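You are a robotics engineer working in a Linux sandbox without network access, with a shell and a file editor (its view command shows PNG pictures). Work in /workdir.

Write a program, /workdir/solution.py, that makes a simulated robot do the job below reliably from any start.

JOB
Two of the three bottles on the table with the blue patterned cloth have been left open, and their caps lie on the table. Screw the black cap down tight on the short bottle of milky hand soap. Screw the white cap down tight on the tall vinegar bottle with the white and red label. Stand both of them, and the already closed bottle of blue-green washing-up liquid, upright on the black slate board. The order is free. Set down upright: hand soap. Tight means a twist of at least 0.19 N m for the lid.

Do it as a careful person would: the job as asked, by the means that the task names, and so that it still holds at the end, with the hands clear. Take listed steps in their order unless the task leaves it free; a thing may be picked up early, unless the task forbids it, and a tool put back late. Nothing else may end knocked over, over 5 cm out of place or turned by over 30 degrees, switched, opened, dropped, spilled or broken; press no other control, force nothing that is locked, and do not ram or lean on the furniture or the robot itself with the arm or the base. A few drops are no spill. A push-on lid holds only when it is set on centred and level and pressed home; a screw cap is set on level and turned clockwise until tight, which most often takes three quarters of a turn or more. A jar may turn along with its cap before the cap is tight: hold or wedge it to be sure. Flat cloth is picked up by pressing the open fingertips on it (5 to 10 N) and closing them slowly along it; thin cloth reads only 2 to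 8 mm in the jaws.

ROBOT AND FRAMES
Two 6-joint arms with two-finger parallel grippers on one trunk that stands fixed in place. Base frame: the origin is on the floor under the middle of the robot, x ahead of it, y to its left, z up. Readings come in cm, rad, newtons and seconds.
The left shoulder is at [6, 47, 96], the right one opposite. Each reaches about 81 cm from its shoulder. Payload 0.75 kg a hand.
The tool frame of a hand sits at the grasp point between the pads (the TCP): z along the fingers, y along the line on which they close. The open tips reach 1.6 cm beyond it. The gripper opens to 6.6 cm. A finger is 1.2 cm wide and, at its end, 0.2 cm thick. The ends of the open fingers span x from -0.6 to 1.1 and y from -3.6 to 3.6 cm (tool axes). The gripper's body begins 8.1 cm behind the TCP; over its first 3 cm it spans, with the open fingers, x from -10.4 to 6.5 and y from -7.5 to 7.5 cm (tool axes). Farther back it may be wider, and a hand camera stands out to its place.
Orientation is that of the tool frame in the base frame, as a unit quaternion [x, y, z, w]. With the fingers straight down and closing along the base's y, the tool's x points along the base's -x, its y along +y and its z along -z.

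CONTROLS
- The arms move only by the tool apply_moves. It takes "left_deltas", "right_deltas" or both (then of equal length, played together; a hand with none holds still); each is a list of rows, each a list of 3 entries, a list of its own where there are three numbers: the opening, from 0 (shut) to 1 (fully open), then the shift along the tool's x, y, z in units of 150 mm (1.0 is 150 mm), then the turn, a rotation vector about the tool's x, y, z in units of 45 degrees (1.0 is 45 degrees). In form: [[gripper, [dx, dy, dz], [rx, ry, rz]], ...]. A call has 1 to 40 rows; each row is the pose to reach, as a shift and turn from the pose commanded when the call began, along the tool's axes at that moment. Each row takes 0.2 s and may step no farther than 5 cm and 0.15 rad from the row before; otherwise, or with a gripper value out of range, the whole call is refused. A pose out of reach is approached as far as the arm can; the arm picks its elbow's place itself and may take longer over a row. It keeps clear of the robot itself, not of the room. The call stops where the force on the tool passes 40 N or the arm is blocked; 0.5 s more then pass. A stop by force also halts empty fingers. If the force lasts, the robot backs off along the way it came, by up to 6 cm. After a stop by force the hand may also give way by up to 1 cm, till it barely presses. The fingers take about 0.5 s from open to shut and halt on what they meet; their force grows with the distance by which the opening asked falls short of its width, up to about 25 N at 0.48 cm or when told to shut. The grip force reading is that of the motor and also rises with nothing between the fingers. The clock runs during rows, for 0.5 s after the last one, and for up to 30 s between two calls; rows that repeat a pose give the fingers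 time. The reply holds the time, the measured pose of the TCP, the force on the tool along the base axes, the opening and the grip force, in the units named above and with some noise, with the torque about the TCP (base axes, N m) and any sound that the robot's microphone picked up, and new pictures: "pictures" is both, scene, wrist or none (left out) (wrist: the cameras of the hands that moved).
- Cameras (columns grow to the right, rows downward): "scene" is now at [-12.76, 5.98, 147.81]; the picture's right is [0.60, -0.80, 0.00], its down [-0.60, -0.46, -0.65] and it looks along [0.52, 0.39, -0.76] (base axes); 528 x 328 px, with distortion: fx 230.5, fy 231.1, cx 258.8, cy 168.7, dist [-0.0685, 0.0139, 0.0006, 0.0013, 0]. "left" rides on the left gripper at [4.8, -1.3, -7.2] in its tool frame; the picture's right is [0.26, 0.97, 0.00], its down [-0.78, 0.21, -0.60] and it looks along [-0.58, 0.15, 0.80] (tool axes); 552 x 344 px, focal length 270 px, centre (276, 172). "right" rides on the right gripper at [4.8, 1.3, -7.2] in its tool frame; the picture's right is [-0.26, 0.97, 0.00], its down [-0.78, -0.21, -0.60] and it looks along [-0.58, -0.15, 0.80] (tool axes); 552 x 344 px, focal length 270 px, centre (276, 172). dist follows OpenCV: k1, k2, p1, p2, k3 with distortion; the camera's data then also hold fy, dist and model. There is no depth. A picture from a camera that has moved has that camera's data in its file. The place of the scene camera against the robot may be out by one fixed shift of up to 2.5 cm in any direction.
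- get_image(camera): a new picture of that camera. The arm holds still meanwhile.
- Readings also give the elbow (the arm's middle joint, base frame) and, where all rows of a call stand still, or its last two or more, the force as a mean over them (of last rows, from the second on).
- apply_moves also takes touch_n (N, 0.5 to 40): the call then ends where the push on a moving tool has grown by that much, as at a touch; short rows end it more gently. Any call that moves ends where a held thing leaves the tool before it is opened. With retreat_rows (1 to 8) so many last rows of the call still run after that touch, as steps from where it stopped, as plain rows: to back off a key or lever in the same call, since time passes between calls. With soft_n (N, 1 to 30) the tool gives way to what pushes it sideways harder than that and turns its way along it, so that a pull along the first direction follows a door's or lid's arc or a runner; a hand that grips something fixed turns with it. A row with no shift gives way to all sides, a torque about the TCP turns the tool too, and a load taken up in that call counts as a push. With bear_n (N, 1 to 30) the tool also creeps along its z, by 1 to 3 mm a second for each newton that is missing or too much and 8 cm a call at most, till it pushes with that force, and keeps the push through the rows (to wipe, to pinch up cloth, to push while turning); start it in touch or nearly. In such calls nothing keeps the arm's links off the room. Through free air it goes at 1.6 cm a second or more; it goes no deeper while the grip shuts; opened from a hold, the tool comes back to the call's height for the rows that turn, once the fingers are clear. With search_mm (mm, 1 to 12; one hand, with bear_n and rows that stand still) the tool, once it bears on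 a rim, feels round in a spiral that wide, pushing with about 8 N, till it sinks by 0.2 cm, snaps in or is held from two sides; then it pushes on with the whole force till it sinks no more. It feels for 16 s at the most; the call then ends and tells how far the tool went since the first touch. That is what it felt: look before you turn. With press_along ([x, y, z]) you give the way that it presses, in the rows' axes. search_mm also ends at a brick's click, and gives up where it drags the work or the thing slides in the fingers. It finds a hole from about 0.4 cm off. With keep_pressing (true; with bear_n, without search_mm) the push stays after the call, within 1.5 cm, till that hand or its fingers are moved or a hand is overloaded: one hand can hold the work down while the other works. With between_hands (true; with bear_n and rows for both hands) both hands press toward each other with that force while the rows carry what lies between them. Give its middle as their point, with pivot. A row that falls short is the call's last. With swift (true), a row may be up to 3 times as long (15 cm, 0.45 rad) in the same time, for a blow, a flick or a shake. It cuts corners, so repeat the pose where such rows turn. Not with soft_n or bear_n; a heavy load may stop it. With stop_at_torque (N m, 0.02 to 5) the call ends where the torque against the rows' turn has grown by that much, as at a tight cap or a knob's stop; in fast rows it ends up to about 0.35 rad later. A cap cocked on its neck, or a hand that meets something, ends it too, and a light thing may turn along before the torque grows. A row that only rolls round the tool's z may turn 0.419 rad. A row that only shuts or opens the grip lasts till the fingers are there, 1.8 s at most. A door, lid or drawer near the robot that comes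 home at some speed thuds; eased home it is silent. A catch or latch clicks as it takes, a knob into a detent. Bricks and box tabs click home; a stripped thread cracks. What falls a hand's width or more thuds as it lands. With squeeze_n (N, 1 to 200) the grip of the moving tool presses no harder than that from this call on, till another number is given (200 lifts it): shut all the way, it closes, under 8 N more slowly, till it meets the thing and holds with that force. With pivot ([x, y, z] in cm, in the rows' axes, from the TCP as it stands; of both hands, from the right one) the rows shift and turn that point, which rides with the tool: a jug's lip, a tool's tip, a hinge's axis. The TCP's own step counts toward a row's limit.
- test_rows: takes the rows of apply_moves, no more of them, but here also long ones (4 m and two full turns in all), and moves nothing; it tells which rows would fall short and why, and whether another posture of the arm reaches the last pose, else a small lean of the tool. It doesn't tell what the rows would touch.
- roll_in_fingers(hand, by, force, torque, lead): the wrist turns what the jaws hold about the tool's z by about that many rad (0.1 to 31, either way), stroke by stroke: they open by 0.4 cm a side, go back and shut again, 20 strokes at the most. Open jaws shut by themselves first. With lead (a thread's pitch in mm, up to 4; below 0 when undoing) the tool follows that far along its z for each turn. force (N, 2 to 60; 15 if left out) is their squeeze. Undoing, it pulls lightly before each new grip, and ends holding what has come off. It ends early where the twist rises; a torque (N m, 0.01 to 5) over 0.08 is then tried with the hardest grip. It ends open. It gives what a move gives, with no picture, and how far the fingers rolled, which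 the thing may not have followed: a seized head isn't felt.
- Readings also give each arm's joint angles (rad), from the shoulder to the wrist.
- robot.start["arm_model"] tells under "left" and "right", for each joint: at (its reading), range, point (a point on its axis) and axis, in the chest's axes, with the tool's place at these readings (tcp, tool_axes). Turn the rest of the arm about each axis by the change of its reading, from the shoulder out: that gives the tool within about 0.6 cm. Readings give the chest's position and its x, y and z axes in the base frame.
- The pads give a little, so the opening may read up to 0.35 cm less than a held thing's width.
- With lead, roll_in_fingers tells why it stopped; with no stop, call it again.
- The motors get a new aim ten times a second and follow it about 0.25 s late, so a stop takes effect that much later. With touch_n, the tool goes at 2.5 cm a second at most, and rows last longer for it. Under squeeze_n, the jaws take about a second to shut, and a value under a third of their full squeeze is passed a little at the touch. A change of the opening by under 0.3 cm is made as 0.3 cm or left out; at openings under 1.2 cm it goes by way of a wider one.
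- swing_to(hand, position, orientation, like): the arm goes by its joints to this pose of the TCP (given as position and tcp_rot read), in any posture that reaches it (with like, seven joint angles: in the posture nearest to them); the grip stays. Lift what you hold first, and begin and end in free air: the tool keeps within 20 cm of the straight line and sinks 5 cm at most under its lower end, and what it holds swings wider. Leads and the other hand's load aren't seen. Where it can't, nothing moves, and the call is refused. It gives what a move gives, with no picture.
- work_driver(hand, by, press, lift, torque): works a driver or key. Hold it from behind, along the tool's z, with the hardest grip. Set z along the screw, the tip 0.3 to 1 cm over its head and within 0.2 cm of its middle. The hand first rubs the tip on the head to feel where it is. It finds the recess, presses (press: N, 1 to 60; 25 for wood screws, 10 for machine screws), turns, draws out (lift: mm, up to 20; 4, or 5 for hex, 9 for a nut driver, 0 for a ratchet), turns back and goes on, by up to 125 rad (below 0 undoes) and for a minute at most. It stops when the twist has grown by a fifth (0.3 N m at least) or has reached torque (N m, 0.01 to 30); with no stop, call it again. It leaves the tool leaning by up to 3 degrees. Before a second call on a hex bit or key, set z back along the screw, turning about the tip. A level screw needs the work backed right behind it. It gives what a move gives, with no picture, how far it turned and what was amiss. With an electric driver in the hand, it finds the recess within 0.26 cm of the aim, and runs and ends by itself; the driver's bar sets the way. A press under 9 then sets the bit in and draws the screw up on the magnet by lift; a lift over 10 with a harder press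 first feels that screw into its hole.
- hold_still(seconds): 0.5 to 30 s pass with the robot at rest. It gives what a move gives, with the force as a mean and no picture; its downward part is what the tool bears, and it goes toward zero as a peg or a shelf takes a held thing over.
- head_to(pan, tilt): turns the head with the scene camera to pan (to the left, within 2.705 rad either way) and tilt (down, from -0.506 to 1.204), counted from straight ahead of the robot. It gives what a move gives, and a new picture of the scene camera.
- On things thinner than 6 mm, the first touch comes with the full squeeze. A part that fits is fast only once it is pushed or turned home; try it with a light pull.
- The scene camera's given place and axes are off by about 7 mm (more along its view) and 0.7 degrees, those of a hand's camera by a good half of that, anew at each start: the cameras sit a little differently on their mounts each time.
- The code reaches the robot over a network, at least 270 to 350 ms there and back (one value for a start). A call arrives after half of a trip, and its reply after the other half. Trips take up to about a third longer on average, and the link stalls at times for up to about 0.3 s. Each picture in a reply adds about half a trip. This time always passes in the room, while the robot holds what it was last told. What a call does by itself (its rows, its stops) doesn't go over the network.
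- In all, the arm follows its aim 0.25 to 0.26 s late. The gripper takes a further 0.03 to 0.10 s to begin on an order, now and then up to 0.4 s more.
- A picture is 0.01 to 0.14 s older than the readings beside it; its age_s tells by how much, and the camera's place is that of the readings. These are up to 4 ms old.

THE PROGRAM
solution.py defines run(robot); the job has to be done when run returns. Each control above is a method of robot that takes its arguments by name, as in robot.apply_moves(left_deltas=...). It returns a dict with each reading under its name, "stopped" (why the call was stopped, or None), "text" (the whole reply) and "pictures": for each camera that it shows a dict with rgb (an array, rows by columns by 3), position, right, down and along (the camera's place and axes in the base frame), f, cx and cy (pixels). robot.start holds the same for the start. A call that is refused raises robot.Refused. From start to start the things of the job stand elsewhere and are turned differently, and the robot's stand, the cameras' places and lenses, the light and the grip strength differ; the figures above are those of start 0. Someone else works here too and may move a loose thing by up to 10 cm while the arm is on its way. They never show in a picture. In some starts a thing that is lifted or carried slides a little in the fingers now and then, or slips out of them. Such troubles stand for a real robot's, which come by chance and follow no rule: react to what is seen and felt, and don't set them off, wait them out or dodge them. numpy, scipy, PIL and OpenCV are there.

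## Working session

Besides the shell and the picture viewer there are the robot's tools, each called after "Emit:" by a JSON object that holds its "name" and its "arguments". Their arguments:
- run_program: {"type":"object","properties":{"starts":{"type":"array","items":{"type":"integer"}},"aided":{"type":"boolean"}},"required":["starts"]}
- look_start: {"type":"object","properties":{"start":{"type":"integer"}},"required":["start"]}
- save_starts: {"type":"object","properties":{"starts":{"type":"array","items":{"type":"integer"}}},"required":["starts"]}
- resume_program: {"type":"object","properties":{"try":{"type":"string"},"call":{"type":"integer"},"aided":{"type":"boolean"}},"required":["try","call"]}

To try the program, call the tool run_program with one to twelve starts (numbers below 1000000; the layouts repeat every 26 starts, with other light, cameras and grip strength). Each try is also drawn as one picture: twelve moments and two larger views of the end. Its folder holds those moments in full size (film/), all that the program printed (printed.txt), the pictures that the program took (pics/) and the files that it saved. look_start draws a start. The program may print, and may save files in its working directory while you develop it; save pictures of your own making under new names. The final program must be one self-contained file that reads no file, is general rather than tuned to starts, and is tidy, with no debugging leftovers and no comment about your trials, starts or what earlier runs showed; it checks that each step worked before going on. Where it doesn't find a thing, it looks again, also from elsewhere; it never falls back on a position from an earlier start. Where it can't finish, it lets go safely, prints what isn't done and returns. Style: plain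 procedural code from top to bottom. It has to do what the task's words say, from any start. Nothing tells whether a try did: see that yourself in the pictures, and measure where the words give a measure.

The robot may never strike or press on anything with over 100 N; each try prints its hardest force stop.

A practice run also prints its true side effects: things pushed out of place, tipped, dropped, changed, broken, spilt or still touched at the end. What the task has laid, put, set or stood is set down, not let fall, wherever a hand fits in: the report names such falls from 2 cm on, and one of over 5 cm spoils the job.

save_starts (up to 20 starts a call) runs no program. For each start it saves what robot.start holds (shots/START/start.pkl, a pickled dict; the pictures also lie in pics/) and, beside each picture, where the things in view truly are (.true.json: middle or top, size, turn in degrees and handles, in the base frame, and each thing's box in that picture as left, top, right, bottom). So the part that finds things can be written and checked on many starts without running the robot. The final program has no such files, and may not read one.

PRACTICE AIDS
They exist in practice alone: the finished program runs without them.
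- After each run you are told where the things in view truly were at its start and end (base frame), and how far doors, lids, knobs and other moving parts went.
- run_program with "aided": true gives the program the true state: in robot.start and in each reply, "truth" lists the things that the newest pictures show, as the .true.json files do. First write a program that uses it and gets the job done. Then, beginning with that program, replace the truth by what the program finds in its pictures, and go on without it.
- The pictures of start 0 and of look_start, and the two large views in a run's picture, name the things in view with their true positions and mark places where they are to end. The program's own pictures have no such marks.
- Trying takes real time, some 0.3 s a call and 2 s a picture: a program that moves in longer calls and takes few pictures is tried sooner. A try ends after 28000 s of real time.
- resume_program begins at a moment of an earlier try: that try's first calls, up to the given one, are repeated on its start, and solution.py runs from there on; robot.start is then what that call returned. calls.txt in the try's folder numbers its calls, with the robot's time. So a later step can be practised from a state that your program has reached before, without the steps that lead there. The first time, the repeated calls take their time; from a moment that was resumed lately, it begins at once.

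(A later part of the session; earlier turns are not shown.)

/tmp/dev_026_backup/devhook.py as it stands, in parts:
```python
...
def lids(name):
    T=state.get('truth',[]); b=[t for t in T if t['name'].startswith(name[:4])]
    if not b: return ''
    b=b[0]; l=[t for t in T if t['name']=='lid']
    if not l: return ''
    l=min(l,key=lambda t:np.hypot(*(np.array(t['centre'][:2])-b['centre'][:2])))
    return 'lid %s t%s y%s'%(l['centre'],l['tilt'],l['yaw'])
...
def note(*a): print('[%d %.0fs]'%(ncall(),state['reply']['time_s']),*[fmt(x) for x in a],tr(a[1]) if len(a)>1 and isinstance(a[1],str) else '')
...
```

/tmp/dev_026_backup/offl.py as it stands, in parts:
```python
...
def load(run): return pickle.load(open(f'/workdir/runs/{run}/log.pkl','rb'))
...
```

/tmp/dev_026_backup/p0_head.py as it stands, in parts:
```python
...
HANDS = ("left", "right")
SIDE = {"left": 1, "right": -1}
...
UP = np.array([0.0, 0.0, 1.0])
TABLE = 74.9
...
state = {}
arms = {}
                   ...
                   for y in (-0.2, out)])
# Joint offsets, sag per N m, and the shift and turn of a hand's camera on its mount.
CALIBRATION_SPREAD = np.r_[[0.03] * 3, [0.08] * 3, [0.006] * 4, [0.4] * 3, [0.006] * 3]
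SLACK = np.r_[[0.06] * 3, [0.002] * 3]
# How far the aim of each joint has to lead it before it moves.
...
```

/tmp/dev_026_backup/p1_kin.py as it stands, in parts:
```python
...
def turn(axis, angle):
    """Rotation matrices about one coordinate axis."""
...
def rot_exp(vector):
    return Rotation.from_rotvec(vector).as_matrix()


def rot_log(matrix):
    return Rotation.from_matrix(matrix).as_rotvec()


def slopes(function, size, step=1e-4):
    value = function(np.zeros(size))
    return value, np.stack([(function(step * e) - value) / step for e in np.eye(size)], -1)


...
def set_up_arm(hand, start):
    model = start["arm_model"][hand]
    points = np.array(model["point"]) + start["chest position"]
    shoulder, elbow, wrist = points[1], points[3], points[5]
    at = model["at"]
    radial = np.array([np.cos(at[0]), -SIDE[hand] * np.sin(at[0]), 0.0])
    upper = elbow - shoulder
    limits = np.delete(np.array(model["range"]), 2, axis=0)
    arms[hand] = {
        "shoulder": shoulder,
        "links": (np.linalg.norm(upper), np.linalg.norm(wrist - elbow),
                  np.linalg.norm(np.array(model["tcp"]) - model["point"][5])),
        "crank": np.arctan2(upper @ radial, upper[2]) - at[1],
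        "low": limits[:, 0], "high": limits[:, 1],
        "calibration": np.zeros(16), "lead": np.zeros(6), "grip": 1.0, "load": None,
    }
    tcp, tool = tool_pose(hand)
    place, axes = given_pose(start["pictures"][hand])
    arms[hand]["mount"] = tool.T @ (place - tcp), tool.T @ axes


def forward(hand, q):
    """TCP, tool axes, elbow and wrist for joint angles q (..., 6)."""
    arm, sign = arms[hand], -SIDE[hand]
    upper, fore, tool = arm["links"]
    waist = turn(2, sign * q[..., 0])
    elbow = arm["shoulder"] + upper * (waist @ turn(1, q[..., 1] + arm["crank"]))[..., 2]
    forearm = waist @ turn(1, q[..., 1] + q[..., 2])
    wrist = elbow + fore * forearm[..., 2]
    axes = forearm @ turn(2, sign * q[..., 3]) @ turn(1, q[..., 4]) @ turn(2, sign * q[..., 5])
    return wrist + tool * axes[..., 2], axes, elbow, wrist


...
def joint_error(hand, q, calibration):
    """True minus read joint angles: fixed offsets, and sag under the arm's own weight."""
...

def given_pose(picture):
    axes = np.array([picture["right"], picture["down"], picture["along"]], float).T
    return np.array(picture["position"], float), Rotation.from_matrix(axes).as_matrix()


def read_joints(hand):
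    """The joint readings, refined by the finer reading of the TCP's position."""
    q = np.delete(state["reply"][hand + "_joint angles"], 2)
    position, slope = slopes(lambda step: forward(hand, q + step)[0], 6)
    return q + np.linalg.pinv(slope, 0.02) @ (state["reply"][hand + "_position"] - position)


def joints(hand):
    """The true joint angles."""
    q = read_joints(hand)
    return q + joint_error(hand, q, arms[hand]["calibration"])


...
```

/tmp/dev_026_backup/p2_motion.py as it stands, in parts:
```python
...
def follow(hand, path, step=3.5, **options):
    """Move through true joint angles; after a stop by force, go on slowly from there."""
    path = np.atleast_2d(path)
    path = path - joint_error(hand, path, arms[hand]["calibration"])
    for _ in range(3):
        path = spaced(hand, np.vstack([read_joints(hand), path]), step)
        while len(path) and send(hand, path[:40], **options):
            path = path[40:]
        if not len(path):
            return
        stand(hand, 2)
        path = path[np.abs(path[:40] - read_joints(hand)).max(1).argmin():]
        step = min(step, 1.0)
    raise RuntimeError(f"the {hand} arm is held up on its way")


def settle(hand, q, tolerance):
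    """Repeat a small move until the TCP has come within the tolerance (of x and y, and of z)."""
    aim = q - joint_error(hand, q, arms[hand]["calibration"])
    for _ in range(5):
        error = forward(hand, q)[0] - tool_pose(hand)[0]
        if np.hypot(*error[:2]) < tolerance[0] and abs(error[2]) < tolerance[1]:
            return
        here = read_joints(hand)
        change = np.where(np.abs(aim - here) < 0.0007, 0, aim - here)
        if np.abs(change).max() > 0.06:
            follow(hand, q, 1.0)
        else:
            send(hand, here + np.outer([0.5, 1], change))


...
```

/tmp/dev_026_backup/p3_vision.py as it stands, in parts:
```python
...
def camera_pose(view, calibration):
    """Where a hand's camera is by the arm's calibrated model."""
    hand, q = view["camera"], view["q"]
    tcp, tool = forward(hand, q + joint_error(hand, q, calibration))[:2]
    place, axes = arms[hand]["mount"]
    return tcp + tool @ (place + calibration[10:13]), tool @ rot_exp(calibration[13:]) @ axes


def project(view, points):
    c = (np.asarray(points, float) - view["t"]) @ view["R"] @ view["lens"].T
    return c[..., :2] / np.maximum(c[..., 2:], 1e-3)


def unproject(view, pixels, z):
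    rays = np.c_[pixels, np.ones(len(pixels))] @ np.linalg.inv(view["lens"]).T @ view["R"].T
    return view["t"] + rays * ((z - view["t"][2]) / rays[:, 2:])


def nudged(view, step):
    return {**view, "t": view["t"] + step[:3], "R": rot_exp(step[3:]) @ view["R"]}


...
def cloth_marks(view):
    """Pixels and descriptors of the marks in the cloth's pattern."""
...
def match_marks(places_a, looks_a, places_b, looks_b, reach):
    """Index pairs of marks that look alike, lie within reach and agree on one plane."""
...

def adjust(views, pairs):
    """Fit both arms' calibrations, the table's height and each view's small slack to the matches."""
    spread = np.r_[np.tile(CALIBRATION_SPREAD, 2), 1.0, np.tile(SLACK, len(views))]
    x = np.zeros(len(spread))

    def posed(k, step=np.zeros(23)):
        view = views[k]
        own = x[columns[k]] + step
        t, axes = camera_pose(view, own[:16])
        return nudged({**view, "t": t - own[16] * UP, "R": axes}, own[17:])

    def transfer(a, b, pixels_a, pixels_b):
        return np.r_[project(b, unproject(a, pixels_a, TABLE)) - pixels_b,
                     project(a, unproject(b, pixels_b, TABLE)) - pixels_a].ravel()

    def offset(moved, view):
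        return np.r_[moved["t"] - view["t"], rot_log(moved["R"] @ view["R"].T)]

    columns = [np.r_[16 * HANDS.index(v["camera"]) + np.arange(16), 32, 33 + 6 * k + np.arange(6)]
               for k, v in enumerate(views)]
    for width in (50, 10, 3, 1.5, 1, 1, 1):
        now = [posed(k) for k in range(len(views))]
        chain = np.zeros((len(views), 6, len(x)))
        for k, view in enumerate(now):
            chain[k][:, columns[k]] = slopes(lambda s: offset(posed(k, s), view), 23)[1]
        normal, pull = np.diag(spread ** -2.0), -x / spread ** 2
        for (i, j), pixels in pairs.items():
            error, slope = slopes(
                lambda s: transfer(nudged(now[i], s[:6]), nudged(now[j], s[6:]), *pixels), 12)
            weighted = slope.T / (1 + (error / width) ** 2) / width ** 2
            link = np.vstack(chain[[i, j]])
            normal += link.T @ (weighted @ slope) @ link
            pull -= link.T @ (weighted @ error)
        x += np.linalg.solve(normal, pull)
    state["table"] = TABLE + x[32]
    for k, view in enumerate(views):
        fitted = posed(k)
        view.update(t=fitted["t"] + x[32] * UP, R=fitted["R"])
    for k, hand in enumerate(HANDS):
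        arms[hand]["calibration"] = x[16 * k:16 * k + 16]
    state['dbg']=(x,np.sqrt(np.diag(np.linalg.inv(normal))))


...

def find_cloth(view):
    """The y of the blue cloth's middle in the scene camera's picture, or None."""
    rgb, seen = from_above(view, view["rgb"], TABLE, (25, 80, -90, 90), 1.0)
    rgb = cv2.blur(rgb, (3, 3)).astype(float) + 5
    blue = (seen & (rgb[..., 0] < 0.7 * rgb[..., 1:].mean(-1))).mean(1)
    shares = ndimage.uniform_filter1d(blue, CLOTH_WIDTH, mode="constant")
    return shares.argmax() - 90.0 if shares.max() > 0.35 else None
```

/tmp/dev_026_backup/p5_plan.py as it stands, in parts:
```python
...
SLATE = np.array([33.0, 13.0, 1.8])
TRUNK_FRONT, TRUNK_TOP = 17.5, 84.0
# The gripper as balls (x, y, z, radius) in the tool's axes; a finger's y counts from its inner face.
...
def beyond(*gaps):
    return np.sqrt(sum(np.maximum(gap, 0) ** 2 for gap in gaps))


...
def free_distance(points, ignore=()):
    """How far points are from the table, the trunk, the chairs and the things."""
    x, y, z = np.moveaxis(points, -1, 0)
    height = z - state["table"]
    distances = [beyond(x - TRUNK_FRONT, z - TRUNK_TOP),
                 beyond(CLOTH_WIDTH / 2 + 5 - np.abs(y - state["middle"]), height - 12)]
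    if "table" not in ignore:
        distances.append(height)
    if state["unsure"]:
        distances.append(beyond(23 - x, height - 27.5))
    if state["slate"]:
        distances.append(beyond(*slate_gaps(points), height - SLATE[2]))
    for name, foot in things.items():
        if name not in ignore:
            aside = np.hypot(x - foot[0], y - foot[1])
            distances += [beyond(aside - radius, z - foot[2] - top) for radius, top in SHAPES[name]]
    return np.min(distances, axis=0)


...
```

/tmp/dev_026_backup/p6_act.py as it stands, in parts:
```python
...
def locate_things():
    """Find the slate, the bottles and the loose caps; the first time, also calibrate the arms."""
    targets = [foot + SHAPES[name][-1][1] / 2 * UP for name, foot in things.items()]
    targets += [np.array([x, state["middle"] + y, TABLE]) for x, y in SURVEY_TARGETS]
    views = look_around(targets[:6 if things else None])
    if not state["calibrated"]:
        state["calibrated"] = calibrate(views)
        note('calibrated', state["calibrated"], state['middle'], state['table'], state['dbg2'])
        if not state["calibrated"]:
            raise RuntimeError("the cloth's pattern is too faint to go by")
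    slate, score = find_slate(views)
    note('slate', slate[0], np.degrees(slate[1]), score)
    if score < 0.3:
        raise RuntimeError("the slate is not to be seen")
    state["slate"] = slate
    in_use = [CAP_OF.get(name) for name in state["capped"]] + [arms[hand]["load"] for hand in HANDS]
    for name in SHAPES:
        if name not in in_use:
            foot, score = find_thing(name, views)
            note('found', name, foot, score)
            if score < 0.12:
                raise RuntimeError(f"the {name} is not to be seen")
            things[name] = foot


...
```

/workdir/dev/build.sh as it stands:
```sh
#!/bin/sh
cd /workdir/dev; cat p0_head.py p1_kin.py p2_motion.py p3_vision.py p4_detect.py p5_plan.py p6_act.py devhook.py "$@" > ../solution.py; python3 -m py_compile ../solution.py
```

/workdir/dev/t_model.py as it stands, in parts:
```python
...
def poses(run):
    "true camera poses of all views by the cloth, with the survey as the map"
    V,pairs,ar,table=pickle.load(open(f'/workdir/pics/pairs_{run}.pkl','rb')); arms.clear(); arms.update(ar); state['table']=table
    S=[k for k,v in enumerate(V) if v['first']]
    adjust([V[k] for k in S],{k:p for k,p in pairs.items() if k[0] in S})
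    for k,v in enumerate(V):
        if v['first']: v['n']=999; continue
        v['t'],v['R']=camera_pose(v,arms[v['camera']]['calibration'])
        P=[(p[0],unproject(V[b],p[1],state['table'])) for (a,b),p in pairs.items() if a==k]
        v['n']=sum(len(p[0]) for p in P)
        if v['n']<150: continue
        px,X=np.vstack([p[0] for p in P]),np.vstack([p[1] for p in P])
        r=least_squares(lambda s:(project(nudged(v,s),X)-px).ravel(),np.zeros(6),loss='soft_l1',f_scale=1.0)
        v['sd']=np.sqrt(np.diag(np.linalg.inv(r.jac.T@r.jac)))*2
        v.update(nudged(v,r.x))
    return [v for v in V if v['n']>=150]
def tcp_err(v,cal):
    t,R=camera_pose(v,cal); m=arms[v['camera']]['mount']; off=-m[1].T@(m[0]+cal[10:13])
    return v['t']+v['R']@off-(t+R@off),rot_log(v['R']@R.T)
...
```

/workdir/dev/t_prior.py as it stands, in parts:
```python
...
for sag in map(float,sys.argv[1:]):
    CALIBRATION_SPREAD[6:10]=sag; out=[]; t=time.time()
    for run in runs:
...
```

View /workdir/pics/t.png

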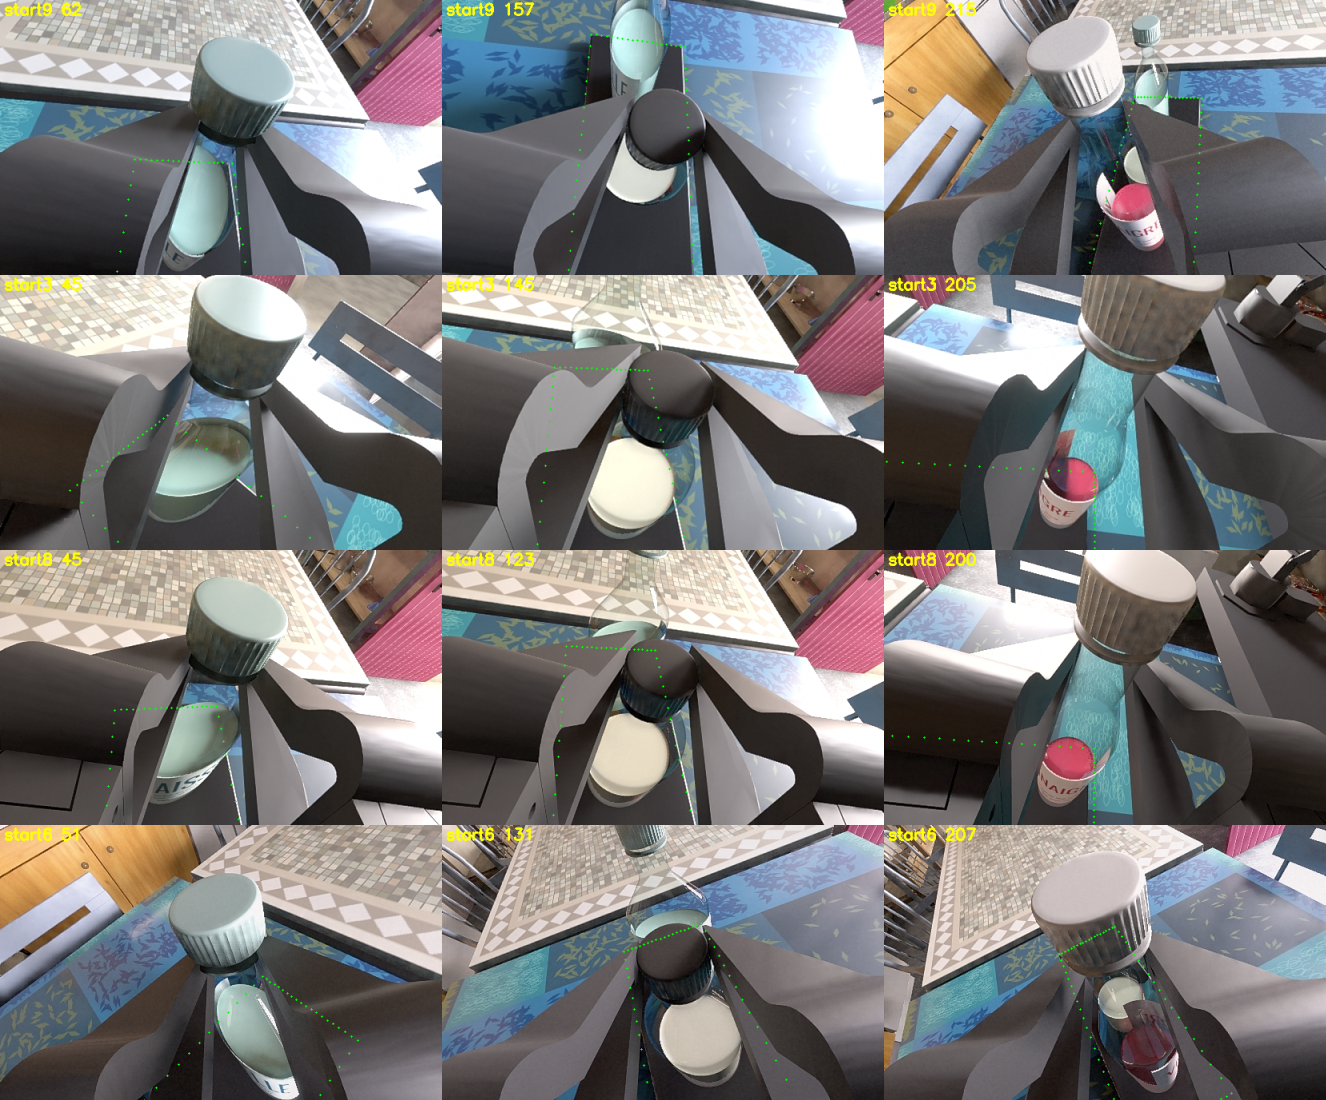

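```bash
cd /workdir/dev; cat > t_moved.py <<'E'
from offl import *
for run in sys.argv[1:]:
    L=load(run); first={}; lids=[]
    print(run)
    for n,(c,r,a) in enumerate(L[:52]):
        for t in r.get('truth') or []:
            if t['name']=='lid':
                if not any(np.linalg.norm(np.array(t['centre'])-l[1])<1 for l in lids): lids.append((n,np.array(t['centre'])))
            else:
                if t['name'] not in first or np.linalg.norm(np.array(t['centre'])-first[t['name']][-1][1])>1: first.setdefault(t['name'],[]).append((n,np.array(t['centre'])))
    print('   ',{k[:5]:[(n,c.tolist()) for n,c in v][:3] for k,v in first.items()},[(n,c.tolist()) for n,c in lids][:5])
    S={(tuple(t['centre']),t['yaw']) for c,r,a in L for t in r.get('truth') or [] if t['name'].startswith('slate')}; print('    slate',S)
E
python3 t_moved.py $(cd ../runs; ls -d 025* 026*) | cut -c1-420; python3 - <<'E'
import pickle
L=pickle.load(open('/workdir/runs/026_start9/log.pkl','rb')); print(L[0][1]['truth'])
E
```

```text
025_start0
    {'washi': [(0, [30.8, 18.3, 84.8]), (41, [30.6, 18.4, 86.7]), (42, [40.0, 19.4, 87.5])], 'slate': [(0, [67.9, 17.2, 75.8])], 'hand ': [(0, [42.0, 34.0, 82.8])], 'vineg': [(0, [45.6, 12.7, 88.3])]} [(0, [30.8, 18.3, 94.2]), (0, [32.0, 37.0, 75.7]), (10, [32.0, 3.0, 75.7]), (41, [30.8, 18.4, 96.2]), (42, [40.0, 19.4, 96.9])]
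    slate {((67.9, 17.2, 75.8), -170.0)}
025_start1
    {'washi': [(0, [38.5, -7.1, 84.8]), (43, [38.1, -7.4, 86.5]), (44, [38.3, -7.2, 87.7])], 'slate': [(0, [64.0, -10.0, 75.8])], 'hand ': [(0, [42.0, 4.0, 82.8])], 'vineg': [(0, [31.3, -17.6, 88.3])]} [(0, [38.5, -7.1, 94.2]), (0, [32.0, 7.0, 75.7]), (0, [32.0, -27.0, 75.7]), (43, [38.2, -7.4, 95.9]), (44, [38.3, -7.3, 97.1])]
    slate {((64.0, -10.0, 75.8), 0.0)}
025_start2
    {'washi': [(0, [42.8, 6.1, 84.8]), (42, [42.4, 6.0, 87.0]), (43, [42.5, 5.7, 88.6])], 'slate': [(0, [64.0, 10.0, 75.8])], 'hand ': [(0, [42.0, 24.0, 82.8])], 'vineg': [(0, [42.0, -4.0, 88.3])]} [(0, [42.8, 6.1, 94.2]), (0, [32.0, 27.0, 75.7]), (15, [32.0, -7.0, 75.7]), (42, [42.1, 5.6, 96.5]), (43, [42.1, 5.5, 98.1])]
    slate {((64.0, 10.0, 75.8), 0.0)}
025_start4
    {'washi': [(0, [27.8, -3.7, 84.8]), (44, [27.7, -3.5, 85.9]), (45, [27.9, -3.8, 87.3])], 'slate': [(0, [58.5, 4.8, 75.8])], 'hand ': [(0, [37.0, 19.0, 82.8])], 'vineg': [(0, [37.0, -9.0, 88.3])]} [(0, [27.8, -3.7, 94.2]), (0, [27.0, -12.0, 75.7]), (0, [27.0, 22.0, 75.7]), (44, [27.8, -3.8, 95.3]), (45, [27.9, -3.9, 96.8])]
    slate {((58.5, 4.8, 75.8), -178.0)}
026_start10
    {'washi': [(0, [32.0, 11.3, 84.8])], 'slate': [(0, [64.7, 9.2, 75.8])], 'hand ': [(0, [42.0, 24.0, 82.8])], 'vineg': [(0, [36.2, 2.7, 88.3])]} [(0, [32.0, 11.3, 94.2]), (0, [32.0, 27.0, 75.7]), (10, [32.0, -7.0, 75.7])]
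    slate {((64.7, 9.2, 75.8), 179.0)}
026_start11
    {'washi': [(0, [36.6, 1.7, 84.8]), (41, [36.5, 1.9, 87.4]), (42, [36.5, 1.4, 89.0])], 'slate': [(0, [59.0, 0.0, 75.8])], 'hand ': [(0, [37.0, 14.0, 82.8])], 'vineg': [(0, [28.0, -6.6, 88.3])]} [(0, [36.6, 1.7, 94.2]), (0, [27.0, 17.0, 75.7]), (0, [27.0, -17.0, 75.7]), (41, [36.6, 1.8, 96.9]), (42, [36.5, 1.6, 98.4])]
    slate {((59.0, 0.0, 75.8), 0.0)}
026_start3
    {'washi': [(0, [30.1, 12.0, 84.8]), (39, [29.8, 12.2, 86.2]), (41, [40.6, 3.2, 89.0])], 'slate': [(0, [62.7, 8.7, 75.8])], 'hand ': [(0, [37.0, 24.0, 82.8])], 'vineg': [(0, [29.9, 0.1, 88.3])]} [(0, [30.1, 12.0, 94.2]), (0, [27.0, -7.0, 75.7]), (0, [27.0, 27.0, 75.7]), (39, [30.1, 12.1, 95.6]), (41, [40.7, 3.4, 98.5])]
    slate {((62.7, 8.7, 75.8), 7.0)}
026_start5
    {'washi': [(0, [30.9, -5.0, 84.8]), (42, [30.8, -5.4, 86.0]), (43, [31.1, -5.1, 87.0])], 'slate': [(0, [62.3, -5.2, 75.8])], 'hand ': [(0, [42.0, 14.0, 82.8])], 'vineg': [(0, [40.3, -6.9, 88.3])]} [(0, [30.9, -5.0, 94.2]), (0, [32.0, 17.0, 75.7]), (0, [32.0, -17.0, 75.7]), (42, [30.9, -5.2, 95.4]), (43, [31.0, -5.1, 96.4])]
    slate {((62.3, -5.2, 75.8), -179.0)}
026_start6
    {'washi': [(0, [33.1, -16.2, 84.8]), (43, [33.0, -16.8, 86.9]), (44, [24.5, -23.1, 87.6])], 'slate': [(0, [63.4, -12.4, 75.8])], 'hand ': [(0, [42.0, 4.0, 82.8])], 'vineg': [(0, [42.0, -24.0, 88.3])]} [(0, [33.1, -16.2, 94.2]), (0, [32.0, -27.0, 75.7]), (0, [32.0, 7.0, 75.7]), (43, [33.1, -16.4, 96.4]), (44, [24.4, -22.8, 97.0])]
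    slate {((63.4, -12.4, 75.8), 1.0)}
026_start7
    {'washi': [(0, [28.1, 2.5, 84.8]), (41, [28.0, 2.7, 86.5]), (43, [38.6, 0.7, 89.2])], 'slate': [(0, [60.7, -2.9, 75.8])], 'hand ': [(0, [42.0, 14.0, 82.8])], 'vineg': [(0, [32.2, -7.1, 88.3])]} [(0, [28.1, 2.5, 94.2]), (0, [32.0, 17.0, 75.7]), (0, [32.0, -17.0, 75.7]), (41, [28.1, 2.4, 95.9]), (43, [38.7, 0.6, 98.6])]
    slate {((60.7, -2.9, 75.8), 171.0)}
026_start8
    {'washi': [(0, [39.2, 15.2, 84.8]), (40, [38.9, 15.5, 87.6]), (42, [49.5, 15.3, 89.2])], 'slate': [(0, [63.8, 12.6, 75.8])], 'hand ': [(0, [37.0, 29.0, 82.8])], 'vineg': [(0, [28.9, 3.4, 88.3])]} [(0, [39.2, 15.2, 94.2]), (0, [27.0, 32.0, 75.7]), (10, [27.0, -2.0, 75.7]), (40, [39.0, 15.2, 97.0]), (42, [49.5, 15.3, 98.7])]
    slate {((63.8, 12.6, 75.8), -174.0)}
026_start9
    {'washi': [(0, [36.2, 6.2, 84.8])], 'slate': [(0, [59.0, 5.0, 75.8])], 'hand ': [(0, [37.0, 19.0, 82.8])], 'vineg': [(0, [32.8, -2.9, 88.3])]} [(0, [36.2, 6.2, 94.2]), (0, [27.0, 22.0, 75.7]), (0, [27.0, -12.0, 75.7])]
    slate {((59.0, 5.0, 75.8), 0.0)}
[{'name': 'washing-up liquid bottle', 'centre': [36.2, 6.2, 84.8], 'size': [7.6, 4.5, 19.8], 'yaw': 157.0, 'tilt': 0, 'foot_top_z': [74.9, 94.7]}, {'name': 'slate board', 'centre': [59.0, 5.0, 75.8], 'size': [33.0, 13.0, 1.8], 'yaw': 0.0, 'tilt': 0, 'foot_top_z': [74.9, 76.7]}, {'name': 'hand soap bottle', 'centre': [37.0, 19.0, 82.8], 'size': [6.4, 6.4, 15.8], 'yaw': 0.0, 'tilt': 0, 'foot_top_z': [74.9, 90.7]}, {'name': 'vinegar cleaner bottle', 'centre': [32.8, -2.9, 88.3], 'size': [5.0, 5.0, 26.8], 'yaw': -99.0, 'tilt': 0, 'foot_top_z': [74.9, 101.7]}, {'name': 'lid', 'centre': [36.2, 6.2, 94.2], 'size': [3.0, 3.0, 1.6], 'yaw': 157.0, 'tilt': 0, 'foot_top_z': [93.4, 95.0]}, {'name': 'lid', 'centre': [27.0, 22.0, 75.7], 'size':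 [3.0, 3.0, 1.6], 'yaw': 0.0, 'tilt': 0, 'foot_top_z': [74.9, 76.5]}, {'name': 'lid', 'centre': [27.0, -12.0, 75.7], 'size': [3.0, 3.0, 1.6], 'yaw': 0.0, 'tilt': 0, 'foot_top_z': [74.9, 76.5]}]
```

```bash
cd /workdir/dev; python3 - <<'E'
import re
def sub(f,a,b,n=1):
    s=open(f).read(); assert s.count(a)>=1,(f,a); assert n==0 or s.count(a)==n,(f,a,s.count(a)); open(f,'w').write(s.replace(a,b))
sub('p0_head.py','''# Joint offsets, sag per N m, and the shift and turn of a hand's camera on its mount.
CALIBRATION_SPREAD = np.r_[[0.03] * 3, [0.08] * 3, [0.006] * 4, [0.4] * 3, [0.006] * 3]''',
'''# An arm's calibration: joint offsets, tilt and shift of its base, shift and turn of its camera.
CALIBRATION_SPREAD = np.r_[[0.012] * 3, [0.06] * 3, [0.005] * 2, [0.12] * 3, [0.4] * 3, [0.005] * 3]
AS_READ = np.zeros(len(CALIBRATION_SPREAD))''')
sub('p0_head.py','SLACK = np.r_[[0.06] * 3, [0.002] * 3]','SLACK = np.r_[[0.04] * 3, [0.0015] * 3]')
s=open('p1_kin.py').read()
a=s.index('def forward'); b=s.index('def given_pose')
s=s[:a]+'''def base_of(hand, calibration=None):
    """The shoulder's place and the axes of the arm's base."""
    calibration = arms[hand]["calibration"] if calibration is None else calibration
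    return arms[hand]["shoulder"] + calibration[8:11], turn(0, calibration[6]) @ turn(1, calibration[7])


def forward(hand, q, calibration=None):
    """TCP, tool axes, elbow and wrist for joint angles q (..., 6)."""
    arm, sign = arms[hand], -SIDE[hand]
    upper, fore, tool = arm["links"]
    shoulder, base = base_of(hand, calibration)
    waist = base @ turn(2, sign * q[..., 0])
    elbow = shoulder + upper * (waist @ turn(1, q[..., 1] + arm["crank"]))[..., 2]
    forearm = waist @ turn(1, q[..., 1] + q[..., 2])
    wrist = elbow + fore * forearm[..., 2]
    axes = forearm @ turn(2, sign * q[..., 3]) @ turn(1, q[..., 4]) @ turn(2, sign * q[..., 5])
    return wrist + tool * axes[..., 2], axes, elbow, wrist


def inverse(hand, position, axes):
    """Joint angles, elbow up and wrist bent forward; NaN where the pose is out of reach."""
    arm, sign = arms[hand], -SIDE[hand]
    upper, fore, tool = arm["links"]
    shoulder, base = base_of(hand)
    w = (np.asarray(position, float) - tool * axes[..., 2] - shoulder) @ base
    waist = np.arctan2(w[..., 1], w[..., 0])
    cosine = ((w ** 2).sum(-1) - upper ** 2 - fore ** 2) / (2 * upper * fore)
    bend = np.arccos(np.where(np.abs(cosine) < 1, cosine, np.nan))
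    lean = (np.arctan2(np.hypot(w[..., 0], w[..., 1]), w[..., 2])
            - np.arctan2(fore * np.sin(bend), upper + fore * np.cos(bend)))
    m = np.swapaxes(base @ turn(2, waist) @ turn(1, lean + bend), -1, -2) @ axes
    return np.stack([sign * waist, lean - arm["crank"], bend + arm["crank"],
                     sign * np.arctan2(m[..., 1, 2], m[..., 0, 2]),
                     np.arccos(np.clip(m[..., 2, 2], -1, 1)),
                     sign * np.arctan2(m[..., 2, 1], -m[..., 2, 0])], -1)


'''+s[b:]
open('p1_kin.py','w').write(s)
sub('p1_kin.py','"calibration": np.zeros(16)','"calibration": AS_READ')
sub('p1_kin.py','forward(hand, q + step)[0], 6)','forward(hand, q + step, AS_READ)[0], 6)')
sub('p1_kin.py','''    q = read_joints(hand)
    return q + joint_error(hand, q, arms[hand]["calibration"])''','''    return read_joints(hand) + arms[hand]["calibration"][:6]''')
sub('p2_motion.py','''    path = np.atleast_2d(path)
    path = path - joint_error(hand, path, arms[hand]["calibration"])''','''    path = np.atleast_2d(path) - arms[hand]["calibration"][:6]''')
sub('p2_motion.py','aim = q - joint_error(hand, q, arms[hand]["calibration"])','aim = q - arms[hand]["calibration"][:6]')
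sub('p3_vision.py','''    hand, q = view["camera"], view["q"]
    tcp, tool = forward(hand, q + joint_error(hand, q, calibration))[:2]
    place, axes = arms[hand]["mount"]
    return tcp + tool @ (place + calibration[10:13]), tool @ rot_exp(calibration[13:]) @ axes''',
'''    tcp, tool = forward(view["camera"], view["q"] + calibration[:6], calibration)[:2]
    place, axes = arms[view["camera"]]["mount"]
    return tcp + tool @ (place + calibration[11:14]), tool @ rot_exp(calibration[14:]) @ axes''')
s=open('p3_vision.py').read()
a=s.index('def adjust'); b=s.index('def find_cloth')
s=s[:a]+'''def adjust(views, pairs):
    """Fit both arms' calibrations, the table's height and each view's small slack to the matches."""
    size = len(CALIBRATION_SPREAD)
    spread = np.r_[1.0, np.tile(CALIBRATION_SPREAD, 2), np.tile(SLACK, len(views))]
    x = np.zeros(len(spread))
    columns = [np.r_[0, 1 + size * HANDS.index(view["camera"]) + np.arange(size),
                     1 + 2 * size + 6 * k + np.arange(6)] for k, view in enumerate(views)]

    def posed(k, step=0.0):
        own = x[columns[k]] + step
        t, axes = camera_pose(views[k], own[1:-6])
        return nudged({**views[k], "t": t - own[0] * UP, "R": axes}, own[-6:])

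    def transfer(a, b, pixels_a, pixels_b):
        return np.r_[project(b, unproject(a, pixels_a, TABLE)) - pixels_b,
                     project(a, unproject(b, pixels_b, TABLE)) - pixels_a].ravel()

    def offset(moved, view):
        return np.r_[moved["t"] - view["t"], rot_log(moved["R"] @ view["R"].T)]

    for width in (50, 10, 3, 1.5, 1, 1, 1):
        now = [posed(k) for k in range(len(views))]
        chain = np.zeros((len(views), 6, len(x)))
        for k, view in enumerate(now):
            chain[k][:, columns[k]] = slopes(lambda s: offset(posed(k, s), view), size + 7)[1]
        normal, pull = np.diag(spread ** -2.0), -x / spread ** 2
        for (i, j), pixels in pairs.items():
            error, slope = slopes(
                lambda s: transfer(nudged(now[i], s[:6]), nudged(now[j], s[6:]), *pixels), 12)
            weighted = slope.T / (1 + (error / width) ** 2) / width ** 2
            link = np.vstack(chain[[i, j]])
            normal += link.T @ (weighted @ slope) @ link
            pull -= link.T @ (weighted @ error)
        x += np.linalg.solve(normal, pull)
    state["table"] = TABLE + x[0]
    for k, view in enumerate(views):
        fitted = posed(k)
        view.update(t=fitted["t"] + x[0] * UP, R=fitted["R"])
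    for k, hand in enumerate(HANDS):
        arms[hand]["calibration"] = x[1 + size * k:][:size]


def calibrate(views):
    """Calibrate the arms from overlapping views of the cloth. True if enough of them matched."""
    for reach in (12.0, 1.5):
        marks = [cloth_marks(view) for view in views]
        places = [unproject(v, m[0], state["table"]) for v, m in zip(views, marks)]
        pairs, shared = {}, np.zeros(len(views))
        for a in range(len(views)):
            for b in range(a):
                i, j = match_marks(places[a], marks[a][1], places[b], marks[b][1], reach)
                if len(i):
                    pairs[a, b] = marks[a][0][i], marks[b][0][j]
                    shared[[a, b]] += len(i)
        adjust(views, pairs)
    note('shared', shared.astype(int))
    return all(sum(count > 60 for view, count in zip(views, shared) if view["camera"] == hand) >= 4
               for hand in HANDS)


'''+s[b:]
open('p3_vision.py','w').write(s)
sub('p6_act.py',"state['table'], state['dbg2'])","state['table'])")
sub('p5_plan.py','''    distances = [beyond(x - TRUNK_FRONT, z - TRUNK_TOP),''','''    distances = [beyond(x - TRUNK_FRONT, z - TRUNK_TOP), beyond(x - MAST_FRONT, np.abs(y) - 18),''')
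sub('p5_plan.py','TRUNK_FRONT, TRUNK_TOP = 17.5, 84.0','TRUNK_FRONT, TRUNK_TOP, MAST_FRONT = 17.5, 84.0, -8.0')
sub('t_model.py','cal[10:13]','cal[11:14]')
sub('t_model.py',"arms.update(ar); state['table']=table","arms.update(ar); state['table']=table")
sub('t_prior.py',"CALIBRATION_SPREAD[6:10]=sag","CALIBRATION_SPREAD[8:11]=sag")
E
(timeout 560 python3 t_prior.py 0.12 > /tmp/a.txt &  timeout 560 python3 t_prior.py 0.01 > /tmp/b.txt; wait); cat /tmp/a.txt /tmp/b.txt
```

```text
0.12 30
[[0.07 0.11 0.06 0.06 0.05 0.07 0.13 0.07 0.05 0.07 0.1  0.04]
 [0.18 0.19 0.09 0.16 0.06 0.11 0.44 0.2  0.11 0.24 0.37 0.1 ]
 [0.3  0.36 0.42 0.29 0.09 0.22 0.49 0.4  0.19 0.39 0.75 0.25]] [0.07 0.19 0.35]
['025_start0', '025_start1', '025_start2', '025_start4', '026_start10', '026_start11', '026_start3', '026_start5', '026_start6', '026_start7', '026_start8', '026_start9']
0.01 31
[[0.08 0.2  0.09 0.06 0.07 0.08 0.13 0.07 0.05 0.07 0.11 0.06]
 [0.18 0.34 0.16 0.16 0.08 0.13 0.43 0.18 0.1  0.23 0.38 0.11]
 [0.32 0.36 0.42 0.29 0.08 0.22 0.49 0.4  0.18 0.38 0.73 0.29]] [0.09 0.21 0.35]
['025_start0', '025_start1', '025_start2', '025_start4', '026_start10', '026_start11', '026_start3', '026_start5', '026_start6', '026_start7', '026_start8', '026_start9']
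```

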